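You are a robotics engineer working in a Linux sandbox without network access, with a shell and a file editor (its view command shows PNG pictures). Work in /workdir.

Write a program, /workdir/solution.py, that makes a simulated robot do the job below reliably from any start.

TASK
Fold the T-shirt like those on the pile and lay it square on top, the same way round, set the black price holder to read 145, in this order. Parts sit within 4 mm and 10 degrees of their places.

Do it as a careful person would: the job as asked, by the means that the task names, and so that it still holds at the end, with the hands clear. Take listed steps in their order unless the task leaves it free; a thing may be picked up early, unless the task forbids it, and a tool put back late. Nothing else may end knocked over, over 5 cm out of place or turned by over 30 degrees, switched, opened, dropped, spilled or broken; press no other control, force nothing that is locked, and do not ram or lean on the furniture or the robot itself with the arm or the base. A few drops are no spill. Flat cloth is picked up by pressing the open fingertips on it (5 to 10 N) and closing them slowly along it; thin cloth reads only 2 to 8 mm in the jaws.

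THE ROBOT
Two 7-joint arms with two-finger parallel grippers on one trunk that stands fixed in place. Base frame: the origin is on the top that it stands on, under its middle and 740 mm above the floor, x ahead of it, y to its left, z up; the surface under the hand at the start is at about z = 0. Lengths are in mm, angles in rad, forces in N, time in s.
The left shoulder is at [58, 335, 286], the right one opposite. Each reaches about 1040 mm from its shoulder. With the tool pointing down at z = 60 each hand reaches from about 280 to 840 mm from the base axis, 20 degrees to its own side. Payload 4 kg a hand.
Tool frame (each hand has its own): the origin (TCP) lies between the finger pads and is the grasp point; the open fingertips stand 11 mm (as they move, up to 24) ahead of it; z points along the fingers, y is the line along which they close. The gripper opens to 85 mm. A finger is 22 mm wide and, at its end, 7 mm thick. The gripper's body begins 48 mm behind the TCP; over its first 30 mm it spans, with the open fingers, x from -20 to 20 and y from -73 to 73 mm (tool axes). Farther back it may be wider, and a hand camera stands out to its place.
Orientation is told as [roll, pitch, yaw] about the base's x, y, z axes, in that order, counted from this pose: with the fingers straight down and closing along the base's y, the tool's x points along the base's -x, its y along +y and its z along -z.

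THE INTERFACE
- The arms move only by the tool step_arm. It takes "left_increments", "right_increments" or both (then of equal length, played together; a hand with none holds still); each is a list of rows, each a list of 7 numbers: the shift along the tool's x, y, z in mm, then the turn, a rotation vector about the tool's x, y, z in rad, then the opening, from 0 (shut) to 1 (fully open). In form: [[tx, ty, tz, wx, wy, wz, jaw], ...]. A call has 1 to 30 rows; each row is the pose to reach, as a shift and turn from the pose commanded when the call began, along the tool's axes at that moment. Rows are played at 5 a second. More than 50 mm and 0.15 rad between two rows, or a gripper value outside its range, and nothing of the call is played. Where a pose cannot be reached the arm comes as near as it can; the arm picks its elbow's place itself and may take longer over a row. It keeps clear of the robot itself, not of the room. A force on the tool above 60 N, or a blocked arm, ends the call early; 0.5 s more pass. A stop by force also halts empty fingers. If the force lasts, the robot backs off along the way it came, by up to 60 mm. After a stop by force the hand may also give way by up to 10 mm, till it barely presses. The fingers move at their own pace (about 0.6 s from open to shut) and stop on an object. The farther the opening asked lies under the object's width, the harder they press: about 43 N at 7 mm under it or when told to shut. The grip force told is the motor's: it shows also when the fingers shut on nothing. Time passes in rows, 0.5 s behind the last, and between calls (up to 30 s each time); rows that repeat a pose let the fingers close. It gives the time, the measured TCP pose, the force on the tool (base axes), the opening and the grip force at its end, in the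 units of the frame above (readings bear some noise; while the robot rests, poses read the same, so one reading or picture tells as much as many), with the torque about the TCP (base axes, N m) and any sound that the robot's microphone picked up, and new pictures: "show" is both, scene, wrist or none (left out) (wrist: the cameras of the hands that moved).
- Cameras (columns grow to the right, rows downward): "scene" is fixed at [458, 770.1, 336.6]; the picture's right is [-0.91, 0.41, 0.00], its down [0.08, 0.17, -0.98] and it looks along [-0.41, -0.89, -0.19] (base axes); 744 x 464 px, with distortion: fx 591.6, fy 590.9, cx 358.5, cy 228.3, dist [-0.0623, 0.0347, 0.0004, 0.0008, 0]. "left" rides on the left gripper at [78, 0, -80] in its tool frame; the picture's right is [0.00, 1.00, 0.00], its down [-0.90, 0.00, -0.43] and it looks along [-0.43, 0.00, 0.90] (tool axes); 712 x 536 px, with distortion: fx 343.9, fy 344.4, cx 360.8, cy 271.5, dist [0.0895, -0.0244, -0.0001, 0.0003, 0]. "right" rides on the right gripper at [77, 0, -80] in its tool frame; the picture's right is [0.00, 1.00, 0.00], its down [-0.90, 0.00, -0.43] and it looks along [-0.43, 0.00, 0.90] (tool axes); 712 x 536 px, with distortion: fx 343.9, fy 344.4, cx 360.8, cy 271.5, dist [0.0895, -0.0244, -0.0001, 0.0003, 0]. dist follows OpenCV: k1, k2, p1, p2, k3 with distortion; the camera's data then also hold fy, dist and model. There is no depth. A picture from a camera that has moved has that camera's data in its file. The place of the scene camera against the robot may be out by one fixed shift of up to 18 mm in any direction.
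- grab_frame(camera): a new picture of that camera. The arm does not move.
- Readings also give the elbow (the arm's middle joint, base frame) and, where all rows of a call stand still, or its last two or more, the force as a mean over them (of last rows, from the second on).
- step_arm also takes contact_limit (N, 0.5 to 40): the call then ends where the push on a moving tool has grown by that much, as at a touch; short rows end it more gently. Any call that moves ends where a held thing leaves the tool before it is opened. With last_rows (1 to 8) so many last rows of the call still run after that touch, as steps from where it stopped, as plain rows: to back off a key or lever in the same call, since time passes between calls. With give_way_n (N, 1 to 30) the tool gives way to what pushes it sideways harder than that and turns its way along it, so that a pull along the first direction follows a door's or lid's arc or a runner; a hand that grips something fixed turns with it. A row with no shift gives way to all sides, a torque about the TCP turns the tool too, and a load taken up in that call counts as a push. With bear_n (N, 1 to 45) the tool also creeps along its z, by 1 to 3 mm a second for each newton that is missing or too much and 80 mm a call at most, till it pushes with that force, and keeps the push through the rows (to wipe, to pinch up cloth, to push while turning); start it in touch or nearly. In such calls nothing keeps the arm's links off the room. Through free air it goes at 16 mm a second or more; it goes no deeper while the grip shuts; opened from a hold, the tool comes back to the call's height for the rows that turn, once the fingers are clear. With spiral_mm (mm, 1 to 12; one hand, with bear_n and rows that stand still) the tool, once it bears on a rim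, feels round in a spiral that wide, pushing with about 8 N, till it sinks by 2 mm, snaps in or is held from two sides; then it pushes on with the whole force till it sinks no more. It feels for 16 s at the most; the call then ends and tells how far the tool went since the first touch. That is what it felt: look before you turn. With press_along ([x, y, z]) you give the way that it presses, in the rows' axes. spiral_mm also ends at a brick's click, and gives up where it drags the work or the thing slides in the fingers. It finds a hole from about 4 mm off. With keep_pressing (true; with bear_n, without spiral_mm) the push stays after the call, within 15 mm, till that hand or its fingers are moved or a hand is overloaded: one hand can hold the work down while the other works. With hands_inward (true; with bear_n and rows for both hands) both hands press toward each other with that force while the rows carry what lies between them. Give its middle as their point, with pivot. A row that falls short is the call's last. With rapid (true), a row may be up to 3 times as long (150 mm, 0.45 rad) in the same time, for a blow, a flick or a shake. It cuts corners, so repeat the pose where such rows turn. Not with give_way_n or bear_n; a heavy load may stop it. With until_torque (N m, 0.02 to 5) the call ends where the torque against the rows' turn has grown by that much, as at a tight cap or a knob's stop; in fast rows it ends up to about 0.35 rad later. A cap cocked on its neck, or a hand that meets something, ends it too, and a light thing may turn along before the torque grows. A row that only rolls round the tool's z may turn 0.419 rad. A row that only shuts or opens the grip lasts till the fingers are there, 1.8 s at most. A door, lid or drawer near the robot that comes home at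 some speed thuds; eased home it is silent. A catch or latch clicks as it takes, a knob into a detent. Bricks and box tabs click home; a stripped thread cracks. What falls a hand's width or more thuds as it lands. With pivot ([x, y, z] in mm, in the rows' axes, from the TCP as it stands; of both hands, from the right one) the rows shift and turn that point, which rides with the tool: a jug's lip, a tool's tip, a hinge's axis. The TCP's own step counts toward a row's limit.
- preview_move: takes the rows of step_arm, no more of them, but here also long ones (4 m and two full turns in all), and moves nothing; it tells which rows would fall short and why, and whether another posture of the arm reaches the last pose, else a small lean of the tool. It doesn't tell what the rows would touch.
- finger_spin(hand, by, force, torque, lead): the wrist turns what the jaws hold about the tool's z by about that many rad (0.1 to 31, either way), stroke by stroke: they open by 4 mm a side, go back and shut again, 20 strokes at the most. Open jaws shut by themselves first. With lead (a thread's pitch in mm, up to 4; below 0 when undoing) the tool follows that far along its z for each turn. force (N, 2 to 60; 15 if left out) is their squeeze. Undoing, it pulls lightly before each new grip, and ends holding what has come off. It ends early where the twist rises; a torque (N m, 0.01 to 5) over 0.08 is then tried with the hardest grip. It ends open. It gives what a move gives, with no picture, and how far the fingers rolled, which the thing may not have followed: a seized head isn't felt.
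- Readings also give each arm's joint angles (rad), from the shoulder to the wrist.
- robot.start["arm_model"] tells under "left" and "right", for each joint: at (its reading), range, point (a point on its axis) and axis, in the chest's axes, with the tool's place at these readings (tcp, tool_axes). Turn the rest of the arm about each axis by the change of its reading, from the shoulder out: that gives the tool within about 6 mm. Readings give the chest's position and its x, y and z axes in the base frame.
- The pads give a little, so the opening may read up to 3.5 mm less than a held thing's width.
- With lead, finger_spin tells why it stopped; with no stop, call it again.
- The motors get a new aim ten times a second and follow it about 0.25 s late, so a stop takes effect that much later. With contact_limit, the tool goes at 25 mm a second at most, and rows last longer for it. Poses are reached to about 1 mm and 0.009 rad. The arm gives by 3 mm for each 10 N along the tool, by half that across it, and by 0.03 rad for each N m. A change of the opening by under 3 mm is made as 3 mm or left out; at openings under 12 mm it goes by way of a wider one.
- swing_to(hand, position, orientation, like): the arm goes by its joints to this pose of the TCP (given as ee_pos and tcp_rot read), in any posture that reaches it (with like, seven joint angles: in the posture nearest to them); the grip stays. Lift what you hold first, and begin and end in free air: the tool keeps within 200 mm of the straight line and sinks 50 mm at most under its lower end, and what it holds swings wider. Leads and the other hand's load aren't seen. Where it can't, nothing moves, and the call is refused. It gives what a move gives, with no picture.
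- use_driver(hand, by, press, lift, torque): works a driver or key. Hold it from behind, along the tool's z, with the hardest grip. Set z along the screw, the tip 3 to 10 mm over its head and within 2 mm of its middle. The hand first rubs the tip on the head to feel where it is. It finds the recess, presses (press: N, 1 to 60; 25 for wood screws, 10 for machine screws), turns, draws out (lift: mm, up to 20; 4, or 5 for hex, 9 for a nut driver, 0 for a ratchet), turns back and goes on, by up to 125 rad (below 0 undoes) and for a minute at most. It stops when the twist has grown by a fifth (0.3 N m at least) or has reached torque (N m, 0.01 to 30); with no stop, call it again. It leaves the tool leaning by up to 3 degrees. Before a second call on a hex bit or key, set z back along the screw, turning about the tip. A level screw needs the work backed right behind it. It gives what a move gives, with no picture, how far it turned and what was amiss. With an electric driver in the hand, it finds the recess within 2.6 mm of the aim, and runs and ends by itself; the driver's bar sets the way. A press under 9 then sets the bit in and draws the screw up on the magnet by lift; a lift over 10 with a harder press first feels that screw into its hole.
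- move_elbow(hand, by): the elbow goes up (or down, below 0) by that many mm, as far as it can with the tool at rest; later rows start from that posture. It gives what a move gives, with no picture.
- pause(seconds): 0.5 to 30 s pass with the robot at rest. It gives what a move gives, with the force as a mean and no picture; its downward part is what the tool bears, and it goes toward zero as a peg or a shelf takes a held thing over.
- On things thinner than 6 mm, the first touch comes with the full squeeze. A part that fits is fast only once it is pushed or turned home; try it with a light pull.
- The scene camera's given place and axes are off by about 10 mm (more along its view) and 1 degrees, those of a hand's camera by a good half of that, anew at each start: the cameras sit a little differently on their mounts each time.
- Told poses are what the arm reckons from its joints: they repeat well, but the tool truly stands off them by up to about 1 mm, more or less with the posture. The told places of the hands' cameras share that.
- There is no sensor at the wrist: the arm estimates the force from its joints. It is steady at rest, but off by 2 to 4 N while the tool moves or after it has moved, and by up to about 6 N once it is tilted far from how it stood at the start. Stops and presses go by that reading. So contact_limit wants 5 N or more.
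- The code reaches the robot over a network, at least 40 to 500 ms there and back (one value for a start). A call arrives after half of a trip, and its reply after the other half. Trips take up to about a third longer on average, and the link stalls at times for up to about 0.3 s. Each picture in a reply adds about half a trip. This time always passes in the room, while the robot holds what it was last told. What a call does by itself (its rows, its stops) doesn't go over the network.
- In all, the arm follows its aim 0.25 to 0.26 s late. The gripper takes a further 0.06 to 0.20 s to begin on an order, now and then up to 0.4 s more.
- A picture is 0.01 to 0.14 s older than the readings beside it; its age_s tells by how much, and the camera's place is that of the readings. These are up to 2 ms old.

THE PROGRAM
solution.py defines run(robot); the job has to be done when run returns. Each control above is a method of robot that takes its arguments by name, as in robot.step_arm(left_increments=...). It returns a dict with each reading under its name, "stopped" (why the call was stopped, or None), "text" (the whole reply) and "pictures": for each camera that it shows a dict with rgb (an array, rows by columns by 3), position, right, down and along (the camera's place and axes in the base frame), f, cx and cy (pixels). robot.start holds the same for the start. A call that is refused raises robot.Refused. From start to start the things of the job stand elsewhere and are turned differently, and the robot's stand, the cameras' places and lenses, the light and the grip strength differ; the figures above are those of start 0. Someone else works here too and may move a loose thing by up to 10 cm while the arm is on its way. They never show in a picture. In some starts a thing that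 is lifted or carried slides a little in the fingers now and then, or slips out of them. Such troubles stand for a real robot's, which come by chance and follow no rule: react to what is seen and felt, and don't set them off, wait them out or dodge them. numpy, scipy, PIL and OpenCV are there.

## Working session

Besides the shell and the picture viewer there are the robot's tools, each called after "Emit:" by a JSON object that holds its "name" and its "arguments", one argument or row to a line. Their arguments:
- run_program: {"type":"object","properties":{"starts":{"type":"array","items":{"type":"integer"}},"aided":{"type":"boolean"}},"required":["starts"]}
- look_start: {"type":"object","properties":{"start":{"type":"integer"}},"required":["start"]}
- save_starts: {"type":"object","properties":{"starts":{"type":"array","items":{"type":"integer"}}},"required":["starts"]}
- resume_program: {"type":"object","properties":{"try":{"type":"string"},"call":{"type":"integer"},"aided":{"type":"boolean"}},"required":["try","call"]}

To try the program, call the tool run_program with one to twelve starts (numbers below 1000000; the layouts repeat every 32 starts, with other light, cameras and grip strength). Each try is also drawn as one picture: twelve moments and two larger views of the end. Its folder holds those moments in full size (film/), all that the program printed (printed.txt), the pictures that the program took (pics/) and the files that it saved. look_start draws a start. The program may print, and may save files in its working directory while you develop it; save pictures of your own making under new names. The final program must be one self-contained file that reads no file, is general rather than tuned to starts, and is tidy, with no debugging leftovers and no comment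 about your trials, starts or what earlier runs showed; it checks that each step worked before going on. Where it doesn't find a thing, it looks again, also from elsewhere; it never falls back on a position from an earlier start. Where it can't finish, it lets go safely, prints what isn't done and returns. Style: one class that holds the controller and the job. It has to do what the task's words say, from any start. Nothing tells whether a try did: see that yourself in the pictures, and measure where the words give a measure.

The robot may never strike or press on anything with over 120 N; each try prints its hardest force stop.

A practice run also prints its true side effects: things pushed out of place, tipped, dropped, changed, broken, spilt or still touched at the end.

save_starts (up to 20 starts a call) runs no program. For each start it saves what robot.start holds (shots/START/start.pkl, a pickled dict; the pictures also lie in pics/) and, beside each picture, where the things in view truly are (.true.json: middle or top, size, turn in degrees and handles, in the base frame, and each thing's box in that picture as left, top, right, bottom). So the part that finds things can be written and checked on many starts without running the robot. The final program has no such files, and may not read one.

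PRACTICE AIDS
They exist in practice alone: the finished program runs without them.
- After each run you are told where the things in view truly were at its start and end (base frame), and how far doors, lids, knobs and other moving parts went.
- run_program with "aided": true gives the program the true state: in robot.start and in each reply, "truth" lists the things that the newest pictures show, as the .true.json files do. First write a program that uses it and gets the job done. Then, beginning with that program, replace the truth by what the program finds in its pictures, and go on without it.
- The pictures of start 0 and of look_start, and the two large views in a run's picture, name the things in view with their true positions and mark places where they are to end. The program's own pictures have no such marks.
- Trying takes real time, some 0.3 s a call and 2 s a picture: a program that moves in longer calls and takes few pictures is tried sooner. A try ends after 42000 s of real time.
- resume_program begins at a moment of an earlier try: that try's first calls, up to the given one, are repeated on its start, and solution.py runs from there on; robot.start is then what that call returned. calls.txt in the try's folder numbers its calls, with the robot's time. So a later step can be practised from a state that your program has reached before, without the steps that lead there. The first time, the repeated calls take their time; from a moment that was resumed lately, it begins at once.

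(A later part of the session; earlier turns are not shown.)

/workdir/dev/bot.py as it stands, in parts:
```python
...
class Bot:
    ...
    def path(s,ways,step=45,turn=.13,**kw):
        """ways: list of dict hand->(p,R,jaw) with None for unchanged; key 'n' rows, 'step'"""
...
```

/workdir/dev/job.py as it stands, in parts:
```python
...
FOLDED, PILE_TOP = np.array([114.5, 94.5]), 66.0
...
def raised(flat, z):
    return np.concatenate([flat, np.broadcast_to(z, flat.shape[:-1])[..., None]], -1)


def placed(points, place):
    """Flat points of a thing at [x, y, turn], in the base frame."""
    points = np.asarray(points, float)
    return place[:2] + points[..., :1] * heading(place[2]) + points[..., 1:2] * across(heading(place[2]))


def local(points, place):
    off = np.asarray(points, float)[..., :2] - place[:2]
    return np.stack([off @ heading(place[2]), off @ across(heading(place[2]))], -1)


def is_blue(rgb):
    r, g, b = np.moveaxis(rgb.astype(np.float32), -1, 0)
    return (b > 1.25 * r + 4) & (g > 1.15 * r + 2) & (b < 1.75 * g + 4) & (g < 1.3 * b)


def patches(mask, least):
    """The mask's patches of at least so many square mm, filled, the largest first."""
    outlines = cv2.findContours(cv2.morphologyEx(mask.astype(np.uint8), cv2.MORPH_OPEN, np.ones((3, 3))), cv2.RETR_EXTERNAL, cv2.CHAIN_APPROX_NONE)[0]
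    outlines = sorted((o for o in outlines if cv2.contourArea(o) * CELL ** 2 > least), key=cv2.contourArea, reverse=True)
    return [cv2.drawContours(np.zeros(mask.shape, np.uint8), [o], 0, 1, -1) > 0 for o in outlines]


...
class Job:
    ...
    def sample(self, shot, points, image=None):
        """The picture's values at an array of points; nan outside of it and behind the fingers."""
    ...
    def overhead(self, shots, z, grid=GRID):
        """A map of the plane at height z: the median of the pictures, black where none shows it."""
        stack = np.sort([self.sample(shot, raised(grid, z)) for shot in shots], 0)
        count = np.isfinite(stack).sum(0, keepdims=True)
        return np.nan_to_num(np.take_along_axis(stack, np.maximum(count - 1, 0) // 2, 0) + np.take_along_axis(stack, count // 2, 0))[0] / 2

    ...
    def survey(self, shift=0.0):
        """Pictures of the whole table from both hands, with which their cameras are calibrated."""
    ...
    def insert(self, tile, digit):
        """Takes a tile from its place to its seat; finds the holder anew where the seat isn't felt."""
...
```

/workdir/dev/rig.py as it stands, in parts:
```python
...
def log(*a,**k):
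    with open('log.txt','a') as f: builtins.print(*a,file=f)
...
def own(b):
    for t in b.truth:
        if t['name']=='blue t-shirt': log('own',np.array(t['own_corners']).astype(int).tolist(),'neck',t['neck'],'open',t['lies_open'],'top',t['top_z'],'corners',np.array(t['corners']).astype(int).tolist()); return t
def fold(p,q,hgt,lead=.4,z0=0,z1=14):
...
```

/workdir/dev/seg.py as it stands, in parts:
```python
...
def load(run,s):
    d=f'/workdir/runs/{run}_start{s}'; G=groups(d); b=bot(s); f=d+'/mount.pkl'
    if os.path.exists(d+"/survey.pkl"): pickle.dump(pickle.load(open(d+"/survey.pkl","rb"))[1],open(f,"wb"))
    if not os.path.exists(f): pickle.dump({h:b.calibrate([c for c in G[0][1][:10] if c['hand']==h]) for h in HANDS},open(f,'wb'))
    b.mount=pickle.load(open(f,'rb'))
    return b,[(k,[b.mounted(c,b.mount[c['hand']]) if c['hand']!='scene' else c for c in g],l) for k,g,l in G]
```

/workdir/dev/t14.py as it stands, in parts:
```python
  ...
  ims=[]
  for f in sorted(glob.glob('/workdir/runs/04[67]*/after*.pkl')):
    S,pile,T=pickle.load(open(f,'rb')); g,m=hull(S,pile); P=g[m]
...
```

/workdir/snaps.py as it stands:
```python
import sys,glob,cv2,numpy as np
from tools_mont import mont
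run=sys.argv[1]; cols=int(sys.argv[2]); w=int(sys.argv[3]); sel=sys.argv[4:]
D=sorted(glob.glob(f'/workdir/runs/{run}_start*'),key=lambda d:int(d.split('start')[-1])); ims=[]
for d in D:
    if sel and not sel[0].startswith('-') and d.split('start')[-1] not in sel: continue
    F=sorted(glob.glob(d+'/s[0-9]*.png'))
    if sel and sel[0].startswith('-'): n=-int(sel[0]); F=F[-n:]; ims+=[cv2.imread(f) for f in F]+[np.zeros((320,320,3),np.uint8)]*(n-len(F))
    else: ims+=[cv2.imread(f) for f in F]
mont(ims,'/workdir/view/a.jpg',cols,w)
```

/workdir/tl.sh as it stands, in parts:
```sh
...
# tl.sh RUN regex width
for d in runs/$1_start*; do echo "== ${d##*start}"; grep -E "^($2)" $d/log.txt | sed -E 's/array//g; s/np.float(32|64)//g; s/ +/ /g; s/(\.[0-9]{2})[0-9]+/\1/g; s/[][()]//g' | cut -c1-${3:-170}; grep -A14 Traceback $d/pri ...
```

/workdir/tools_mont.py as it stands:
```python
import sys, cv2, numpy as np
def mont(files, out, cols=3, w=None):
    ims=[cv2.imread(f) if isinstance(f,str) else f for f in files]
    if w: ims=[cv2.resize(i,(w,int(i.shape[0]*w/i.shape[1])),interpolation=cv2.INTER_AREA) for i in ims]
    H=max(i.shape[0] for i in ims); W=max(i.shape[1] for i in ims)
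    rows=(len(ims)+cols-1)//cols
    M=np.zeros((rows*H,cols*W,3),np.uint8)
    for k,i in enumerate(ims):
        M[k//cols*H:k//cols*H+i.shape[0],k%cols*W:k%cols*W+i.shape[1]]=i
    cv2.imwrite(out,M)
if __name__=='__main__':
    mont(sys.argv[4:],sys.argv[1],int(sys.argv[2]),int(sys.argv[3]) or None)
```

View /workdir/view/a.jpg

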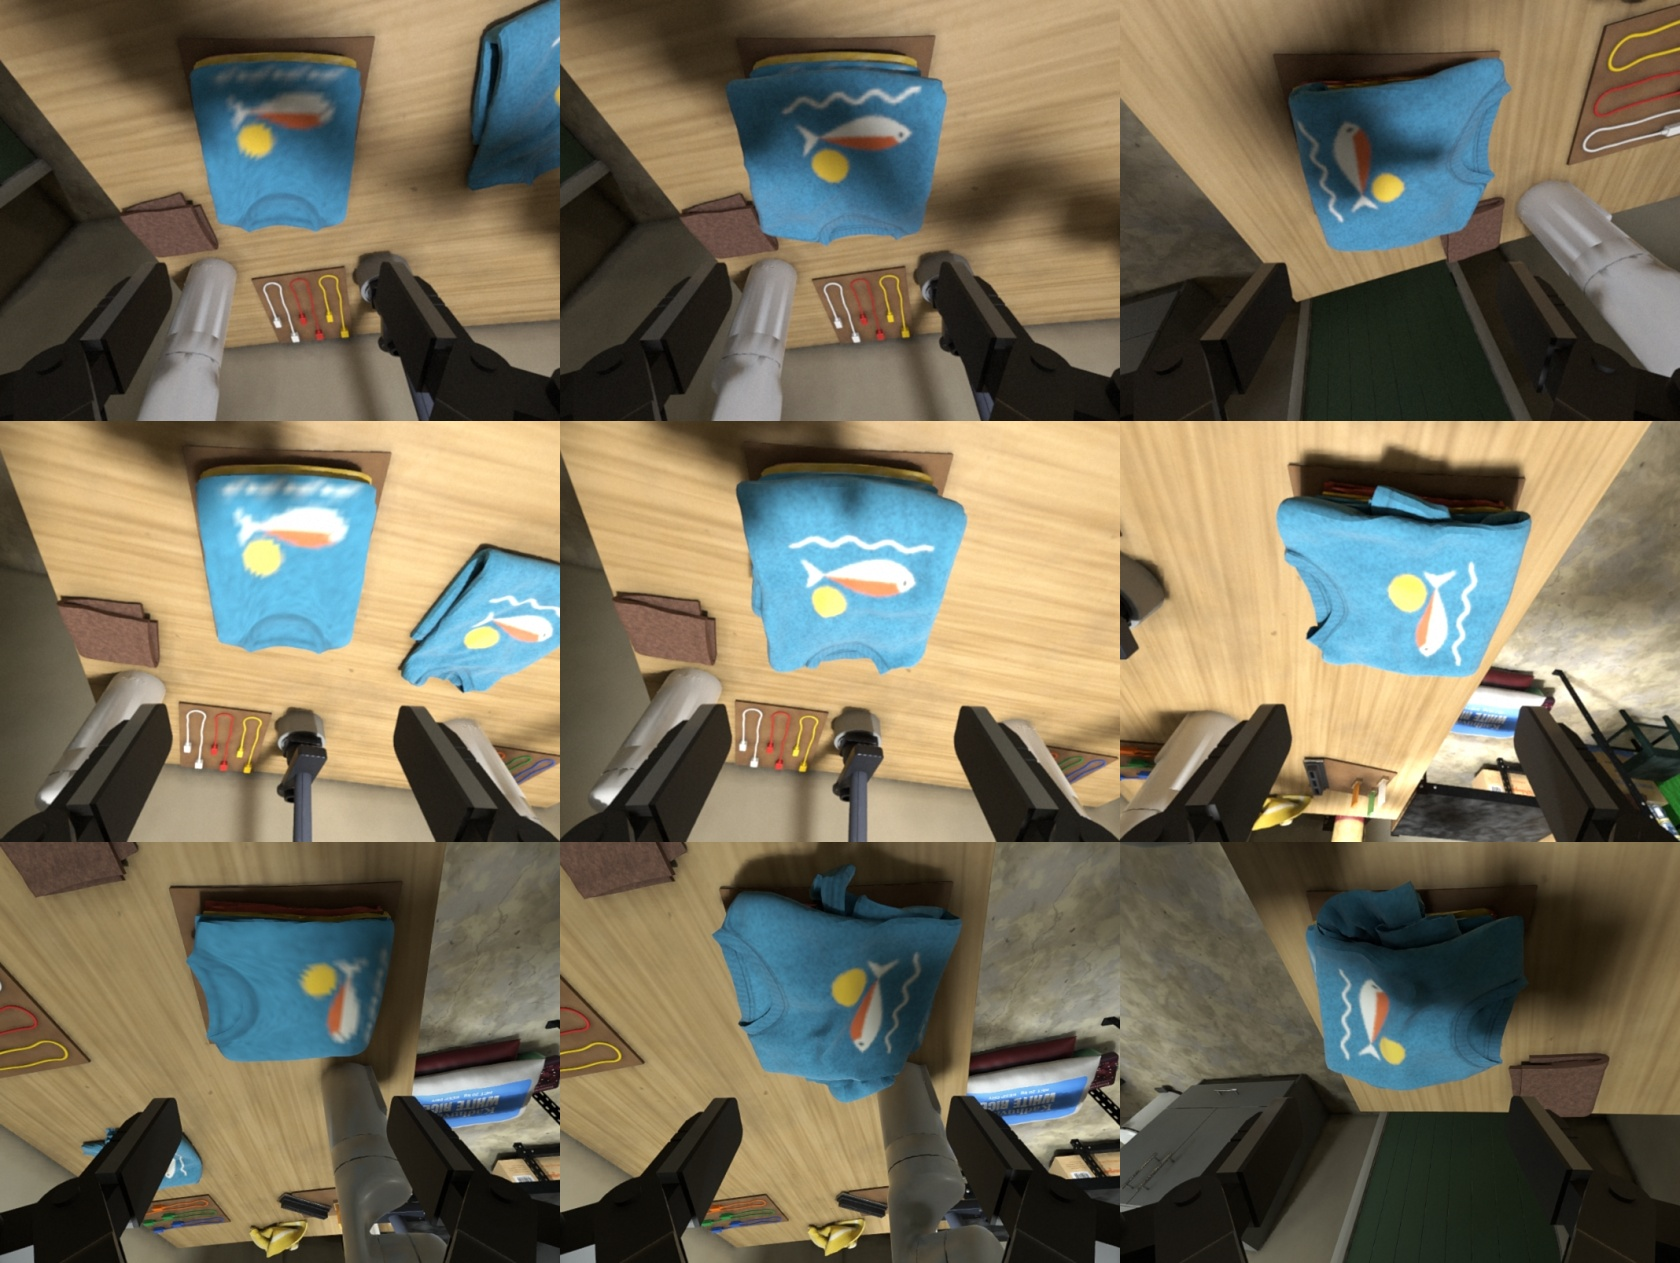

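```bash
cd /workdir/dev && cat > t16.py <<'E'
from rig import *
import glob
sys.path.insert(0,'..')
from tools_mont import mont
b=Job.__new__(Job)
PG=np.stack(np.meshgrid(np.arange(-160,160,1.),np.arange(-150,150,1.),indexing='ij'),-1)
def relief(shots,pile):
    grid=placed(PG,pile); levels=np.arange(PILE_TOP-4,PILE_TOP+70,2.)
    images=[]
    for s in shots:
        g=np.log(s['rgb'].astype(np.float32).mean(2)+12)
        images.append(np.dstack([np.tanh((cv2.GaussianBlur(g,(0,0),.7)-cv2.GaussianBlur(g,(0,0),2.5))/.02),patches(is_blue(s['rgb']),20000)[0]]).astype(np.float32))
    sc=[]
    for z in levels:
        V,B=np.moveaxis([b.sample(s,raised(grid,z),d) for s,d in zip(shots,images)],-1,0)
        V=np.array([v/np.sqrt(cv2.GaussianBlur(v*v,(0,0),4)+1e-3) for v in np.nan_to_num(V)])
        sc.append(np.where(((B>.5).sum(0)>1)&~(B<.5).any(0),cv2.GaussianBlur(V.sum(0)**2-(V*V).sum(0),(0,0),4),-99))
    sc=np.array(sc); return np.where(sc.max(0)>-99,levels[sc.argmax(0)],0)
def collar(shots,pile,H):
    inner=cv2.erode((H>0).astype(np.uint8),np.ones((13,13)))
    P=raised(placed(PG,pile),cv2.medianBlur(H.astype(np.uint8),15).astype(float))
    V=np.array([np.log(b.sample(s,P).mean(-1)+12) for s in shots]); V=np.nan_to_num(np.nanmean(V,0)).astype(np.float32)
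    D=cv2.GaussianBlur(V,(0,0),.8)-cv2.GaussianBlur(V,(0,0),2.5)
    gx,gy=np.gradient(D); g=(gx+1j*gy); e=inner*g*g/(abs(g)**2+.004**2)
    k=np.arange(-70,71.); k=k[:,None]+1j*k
    K=((abs(k)>R0)&(abs(k)<R1)&(k.real<-15))*np.exp(2j*np.angle(k)); K/=abs(K).sum()
    sc=cv2.filter2D(e.real,-1,K.real)+cv2.filter2D(e.imag,-1,K.imag); sc[PG[...,0]<60]=-1
    i=np.unravel_index(sc.argmax(),sc.shape); return PG[i],sc.max(),D*inner
if __name__=='__main__':
  D=[]
  for f in sorted(glob.glob('/workdir/runs/04[67]*/after*.pkl')):
    S,pile,T=pickle.load(open(f,'rb')); t0=time.time(); H=relief(S,pile); t=[t for t in T if t['name']=='blue t-shirt'][0]; nk=local(np.array(t['neck']),pile); D.append((S,pile,H,nk,f))
    P=PG[H>0]; print(f[-18:-4],P.min(0),P.max(0),np.percentile(H[(abs(PG-[-25,0])<[65,68]).all(-1)],[1,3,50,97,99]),round(time.time()-t0,1))
  for R0,R1 in((40,62),(45,68),(36,56)):
    ims=[]; out=[]
    for S,pile,H,nk,f in D:
        p,s,E=collar(S,pile,H); out.append((*(p-nk),s))
        im=cv2.cvtColor(np.clip(E*3000+128,0,255).astype(np.uint8),cv2.COLOR_GRAY2BGR)
        for R in(R0,R1): cv2.circle(im,(int(p[1]+150),int(p[0]+160)),R,(0,0,255))
        ims.append(im[::-1,::-1].copy())
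    print(R0,R1); print(np.array(out).T)
    if R0==40: mont(ims,'/workdir/view/a.jpg',5,300)
E
python3 t16.py
```

```text
_start9/after1 [-108. -105.] [122. 104.] [ 84.  86.  98. 116. 116.] 0.9
_start9/after2 [-109. -102.] [121. 110.] [ 62.  84.  96. 106. 114.] 0.9
tart166/after1 [-119. -114.] [130. 126.] [ 74.  84.  92. 102. 102.] 1.0
tart170/after1 [-108. -106.] [124. 110.] [ 72.  90.  98. 108. 114.] 0.9
tart172/after1 [-116. -122.] [134. 108.] [ 80.  82.  94. 108. 108.] 0.9
tart174/after1 [-115. -114.] [118. 118.] [ 84.  84.  92. 102. 104.] 0.8
tart176/after1 [-115. -107.] [124. 106.] [ 70.  92.  98. 108. 110.] 0.9
tart177/after1 [-116. -117.] [127. 113.] [ 82.  84.  90. 100. 100.] 0.9
tart181/after1 [-108. -131.] [129. 122.] [ 80.  88.  98. 118. 120.] 0.9
40 62
[[-0.23  3.1   9.29  4.08 -7.7  -4.55 21.89 -5.52  2.71]
 [ 0.43  6.47 -3.59  0.13 16.98 -4.33  0.28  6.93 -1.6 ]
 [ 0.35  0.34  0.29  0.31  0.26  0.35  0.36  0.35  0.32]]
45 68
[[ 7.77 11.1  15.29 13.08 -1.7   1.45 28.89  3.48  7.71]
 [ 0.43  6.47 -2.59 -0.87 17.98 -4.33  1.28  5.93 -1.6 ]
 [ 0.34  0.33  0.28  0.32  0.25  0.32  0.31  0.33  0.31]]
36 56
[[ -7.23  -2.9   -1.71  16.08 -17.7    4.45  15.89 -11.52  -3.29]
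 [ -0.57   7.47  -4.59   2.13  14.98  -5.33   1.28   6.93  -0.6 ]
 [  0.33   0.32   0.3    0.32   0.26   0.35   0.36   0.33   0.29]]
```

View /workdir/view/a.jpg

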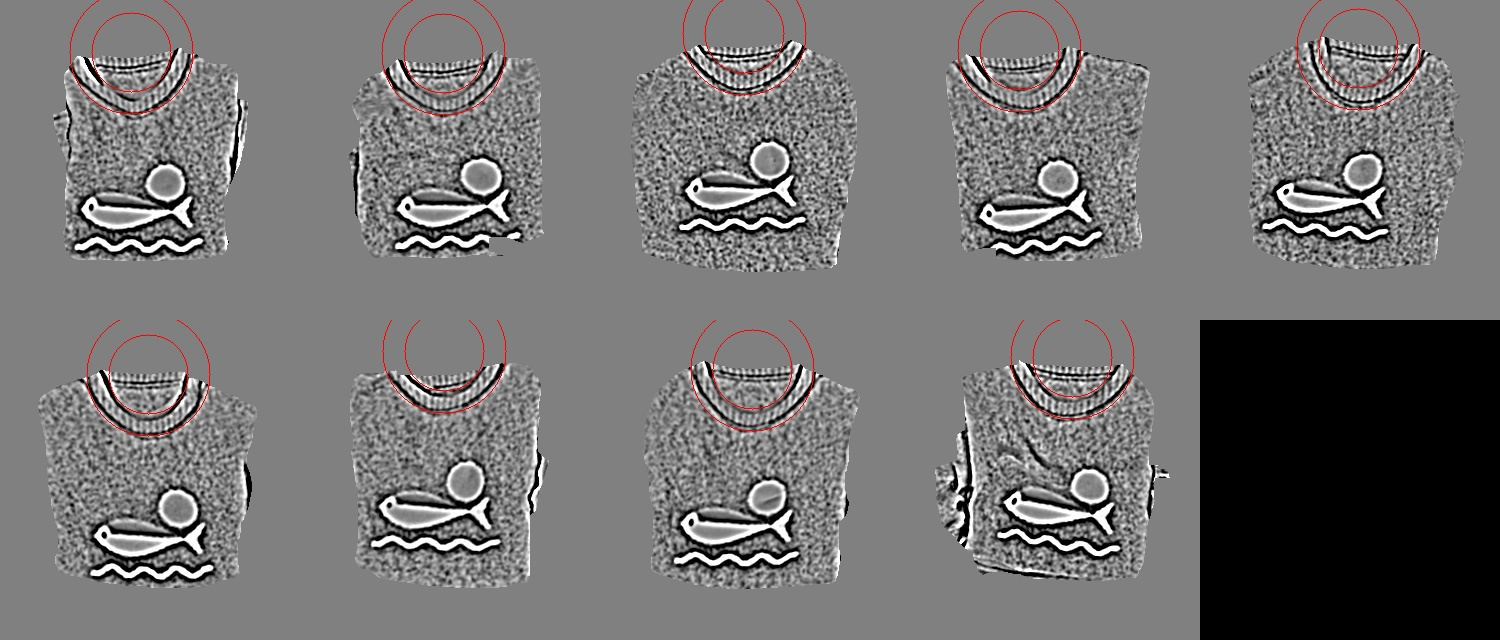

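```bash
cd /workdir && for d in runs/047_start*; do echo "== ${d##*start}"; grep -E "^(DO|FIT|FLAT|SPAN|LAID)" $d/log.txt | sed -E 's/array//g; s/np.float(32|64)//g; s/ +/ /g; s/(\.[0-9]{2})[0-9]+/\1/g; s/[][()]//g; s/^FLAT [^,]*,[^,]*,[^,]*,/FLAT/; s/SPAN ([0-9]+).*/s\1/; s/DO //; s/, /,/g' | grep -v grips | tr '\n' ';' | cut -c1-900; echo; done; python3 snaps.py 047 10 192 166 170 172 174 176 177
```

```text
== 160
FIT 0.35,157,0.18;s464;FIT 1.0,28,0.76;FLAT 0.45,0.02,0.1 ,0.11,0. ,0.88;hem;s294;FIT 1.0,31,1.05;FLAT 0.65,0.24,0.84,0.54,1. ,0.99;LAID True 1828;

== 161
FIT 0.35,161,0.19;s424;FIT 0.69,47,0.45;apex;FIT 0.83,43,0.55;s433;FIT 0.64,54,0.49;apex;s273;FIT 0.92,26,0.72;hem;s292;quarter;s280;FIT 0.95,40,0.74;FLAT 0. ,0. ,0.45,0.27,0.93,0.76;hem;s269;FIT 0.99,43,0.79;FLAT 0. ,0. ,0.34,0.47,0.98,0.82;hem;s278;FIT 0.98,45,0.77;FLAT 0. ,0. ,0.42,0.39,0.98,0.8 ;hem;s261;FIT 0.98,43,0.77;FLAT 0. ,0. ,0.45,0.29,0.97,0.81;hem;s255;FIT 0.95,52,0.73;FLAT 0. ,0. ,0.27,0.4 ,0.97,0.76;hem;s257;LAID False 5766;

== 166
FIT 0.42,141,0.22;s293;FIT 1.0,26,0.69;hem;s299;quarter;s276;FIT 1.0,37,1.03;FLAT 0.42,0.79,0.67,0.76,0.99,0.98;LAID True 2248;

== 168
FIT 0.41,115,0.21;s498;FIT 0.75,25,0.54;apex;s330;FIT 0.99,47,0.98;hem;s242;quarter;s282;FIT 0.99,43,0.86;FLAT 0.33,0.28,0.53,0.54,0.98,0.76;hem;s263;FIT 0.99,48,0.89;FLAT 0.5 ,0.35,0.55,0.46,0.98,0.81;hem;s250;FIT 1.0,49,0.90;FLAT 0.46,0.49,0.67,0.58,0.99,0.8 ;hem;s243;FIT 0.99,46,0.91;FLAT 0.61,0.6 ,0.65,0.57,0.99,0.81;hem;s247;FIT 0.99,49,0.92;FLAT 0.58,0.58,0.57,0.51,0.99,0.82;hem;s247;FIT 0.99,47,0.93;FLAT 0.55,0.63,0.68,0.63,1. ,0.81;hem;s244;FIT 0.99,45,0.93;FLAT 0.63,0.64,0.63,0.64,0.99,0.82;hem;s262;LAID False 5675;

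== 170
FIT 0.37,126,0.19;s292;FIT 0.82,106,0.52;apex;s356;FIT 0.94,110,0.75;apex;s361;FIT 0.99,46,0.84;hem;s277;FIT 1.0,27,0.99;FLAT 0.19,0.83,0.43,0.88,1. ,0.93;hem;s304;FIT 1.0,29,1.04;FLAT 0.43,0.76,0.76,0.83,1. ,0.94;LAID True 3097;

== 171
FIT 0.35,161,0.18;s446;FIT 0.75,44,0.59;apex;s271;FIT 1.0,27,0.89;hem;s287;quarter;s301;FIT 0.99,43,0.93;FLAT 0.77,0.51,0.79,0.57,0.97,0.8 ;hem;s291;FIT 0.94,63,0.96;apex;s414;FIT 0.68,62,0.51;apex;s283;FIT 0.93,60,0.71;FLAT 0.1 ,0.01,0.36,0. ,0.58,0.7 ;hem;s268;FIT 0.98,45,0.80;FLAT 0.23,0.16,0.29,0.23,0.77,0.75;hem;s263;FIT 0.98,46,0.80;FLAT 0.38,0.04,0.26,0.1 ,0.63,0.78;hem;s262;FIT 0.98,51,0.82;FLAT 0.49,0.14,0.39,0.22,0.79,0.76;hem;s254;LAID False 5499;

== 172
FIT 0.37,128,0.18;s469;FIT 0.59,45,0.41;apex;s288;FIT 1.0,32,0.93;hem;s285;quarter;s301;FIT 1.0,35,1.01;FLAT 0.4 ,0.1 ,0.75,0.64,1. ,0.99;LAID True 2642;

== 174
FIT 0.42,112,0.21;s406;FIT 0.87,36,0.50;apex;s342;FIT 0.99,45,0.97;hem;s276;FIT 1.0,40,0.98;FLAT 0.15,0.77,0.87,0.75,1. ,0.9 ;LAID True 2302;

== 175
FIT 0.35,160,0.18;s482;FIT 0.67,46,0.47;apex;s286;FIT 1.0,26,0.89;hem;s275;quarter;FIT 0.41,132,0.21;s428;FIT 0.73,64,0.52;apex;s335;FIT 0.73,57,0.45;apex;s231;FIT 1.0,36,0.83;FLAT 0. ,0. ,0. ,0.43,0.66,0.85;hem;s266;FIT 0.97,58,0.92;hem;s294;FIT 0.94,66,0.96;apex;s392;FIT 0.74,71,0.52;apex;s260;LAID False 6452;

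== 176
FIT 0.42,103,0.22;s436;FIT 1.0,26,0.81;hem;s324;FIT 0.99,47,0.98;hem;s284;FIT 1.0,45,1.08;FLAT 0.76,0.67,0.87,0.56,1. ,0.98;LAID True 2317;

== 177
FIT 0.42,111,0.22;s456;FIT 0.87,28,0.67;apex;s358;FIT 1.0,38,1.02;hem;s293;FIT 1.0,33,1.04;FLAT 0.69,0.24,0.82,0.68,1. ,0.98;LAID True 2183;

== 181
FIT 0.37,124,0.19;s287;FIT 0.72,66,0.43;apex;s284;FIT 0.98,23,0.67;hem;s326;quarter;s514;FIT 0.8,30,0.61;apex;s167;FIT 0.99,41,0.98;hem;s257;FIT 1.0,47,1.06;FLAT 0.57,0.35,0.72,0.75,1. ,0.99;LAID True 4031;
```

View /workdir/view/a.jpg

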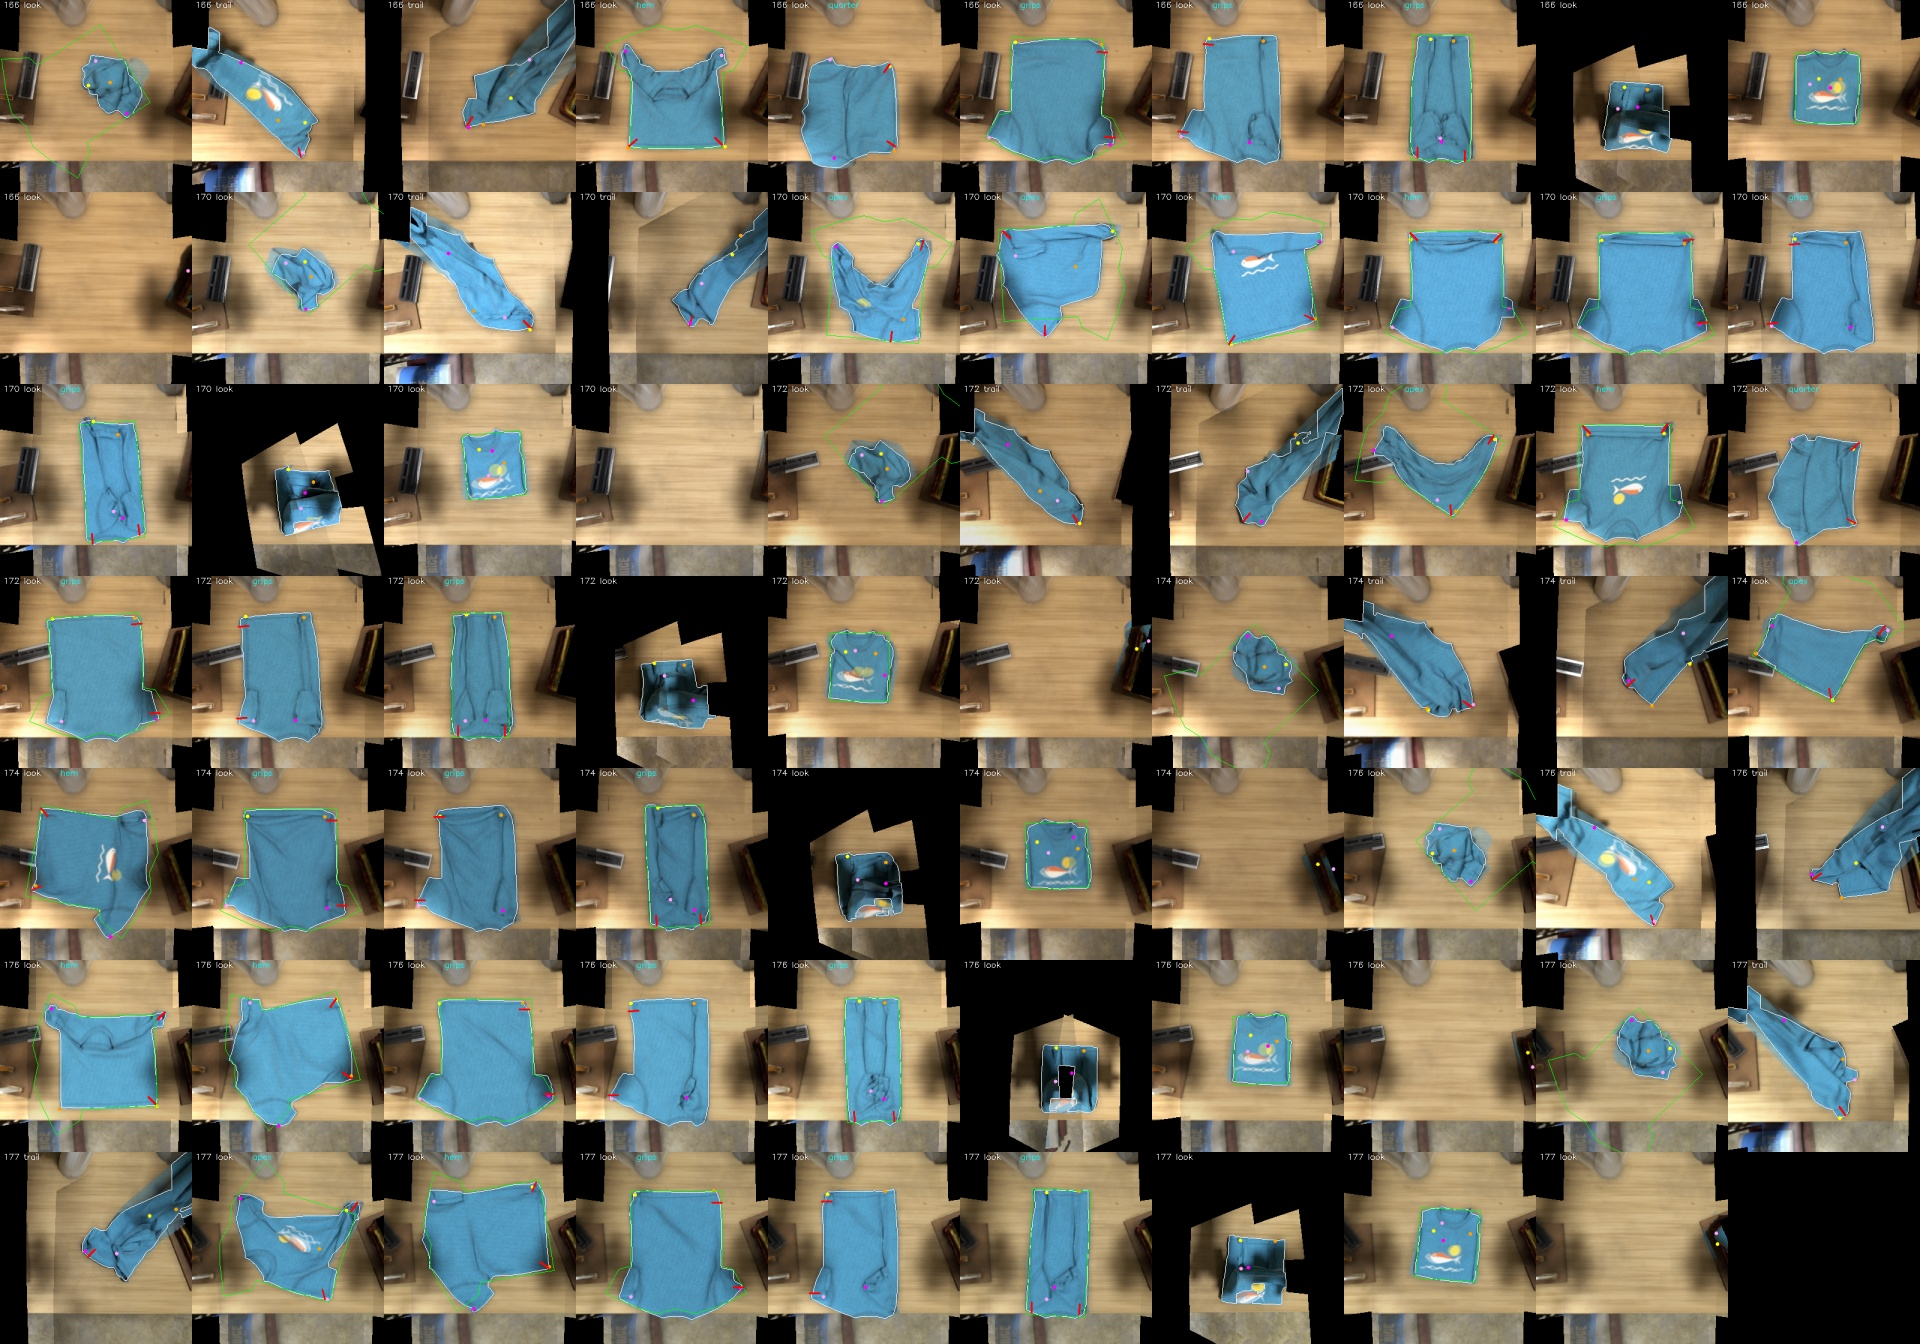

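```bash
cd /workdir/dev && cat > t17.py <<'E'
from rig import *
import glob
sys.path.insert(0,'..')
from tools_mont import mont
b=Job.__new__(Job); ims=[]
for d in ('047_start160','047_start181','047_start170','047_start175','047_start161','047_start177'):
    S,_=pickle.load(open(f'/workdir/runs/{d}/survey.pkl','rb')); im=b.overhead(S,0.)
    red=cv2.GaussianBlur(np.log((im[...,0]+8)/(im[...,1]+8)),(0,0),1.5); red-=np.median(red[im.sum(-1)>60])
    bad=(abs(red)>.06)&im.any(-1)
    blue=cv2.dilate(is_blue(im).astype(np.uint8),np.ones((21,21)))>0
    bad=cv2.morphologyEx((bad&~blue).astype(np.uint8),cv2.MORPH_OPEN,np.ones((7,7)))>0
    o=im[...,::-1].astype(np.uint8).copy(); cv2.drawContours(o,cv2.findContours(bad.astype(np.uint8),1,1)[0],-1,(0,0,255)); ims.append(o)
mont(ims,'/workdir/view/a.jpg',2,820)
E
python3 t17.py
```

```text
(no output)
```

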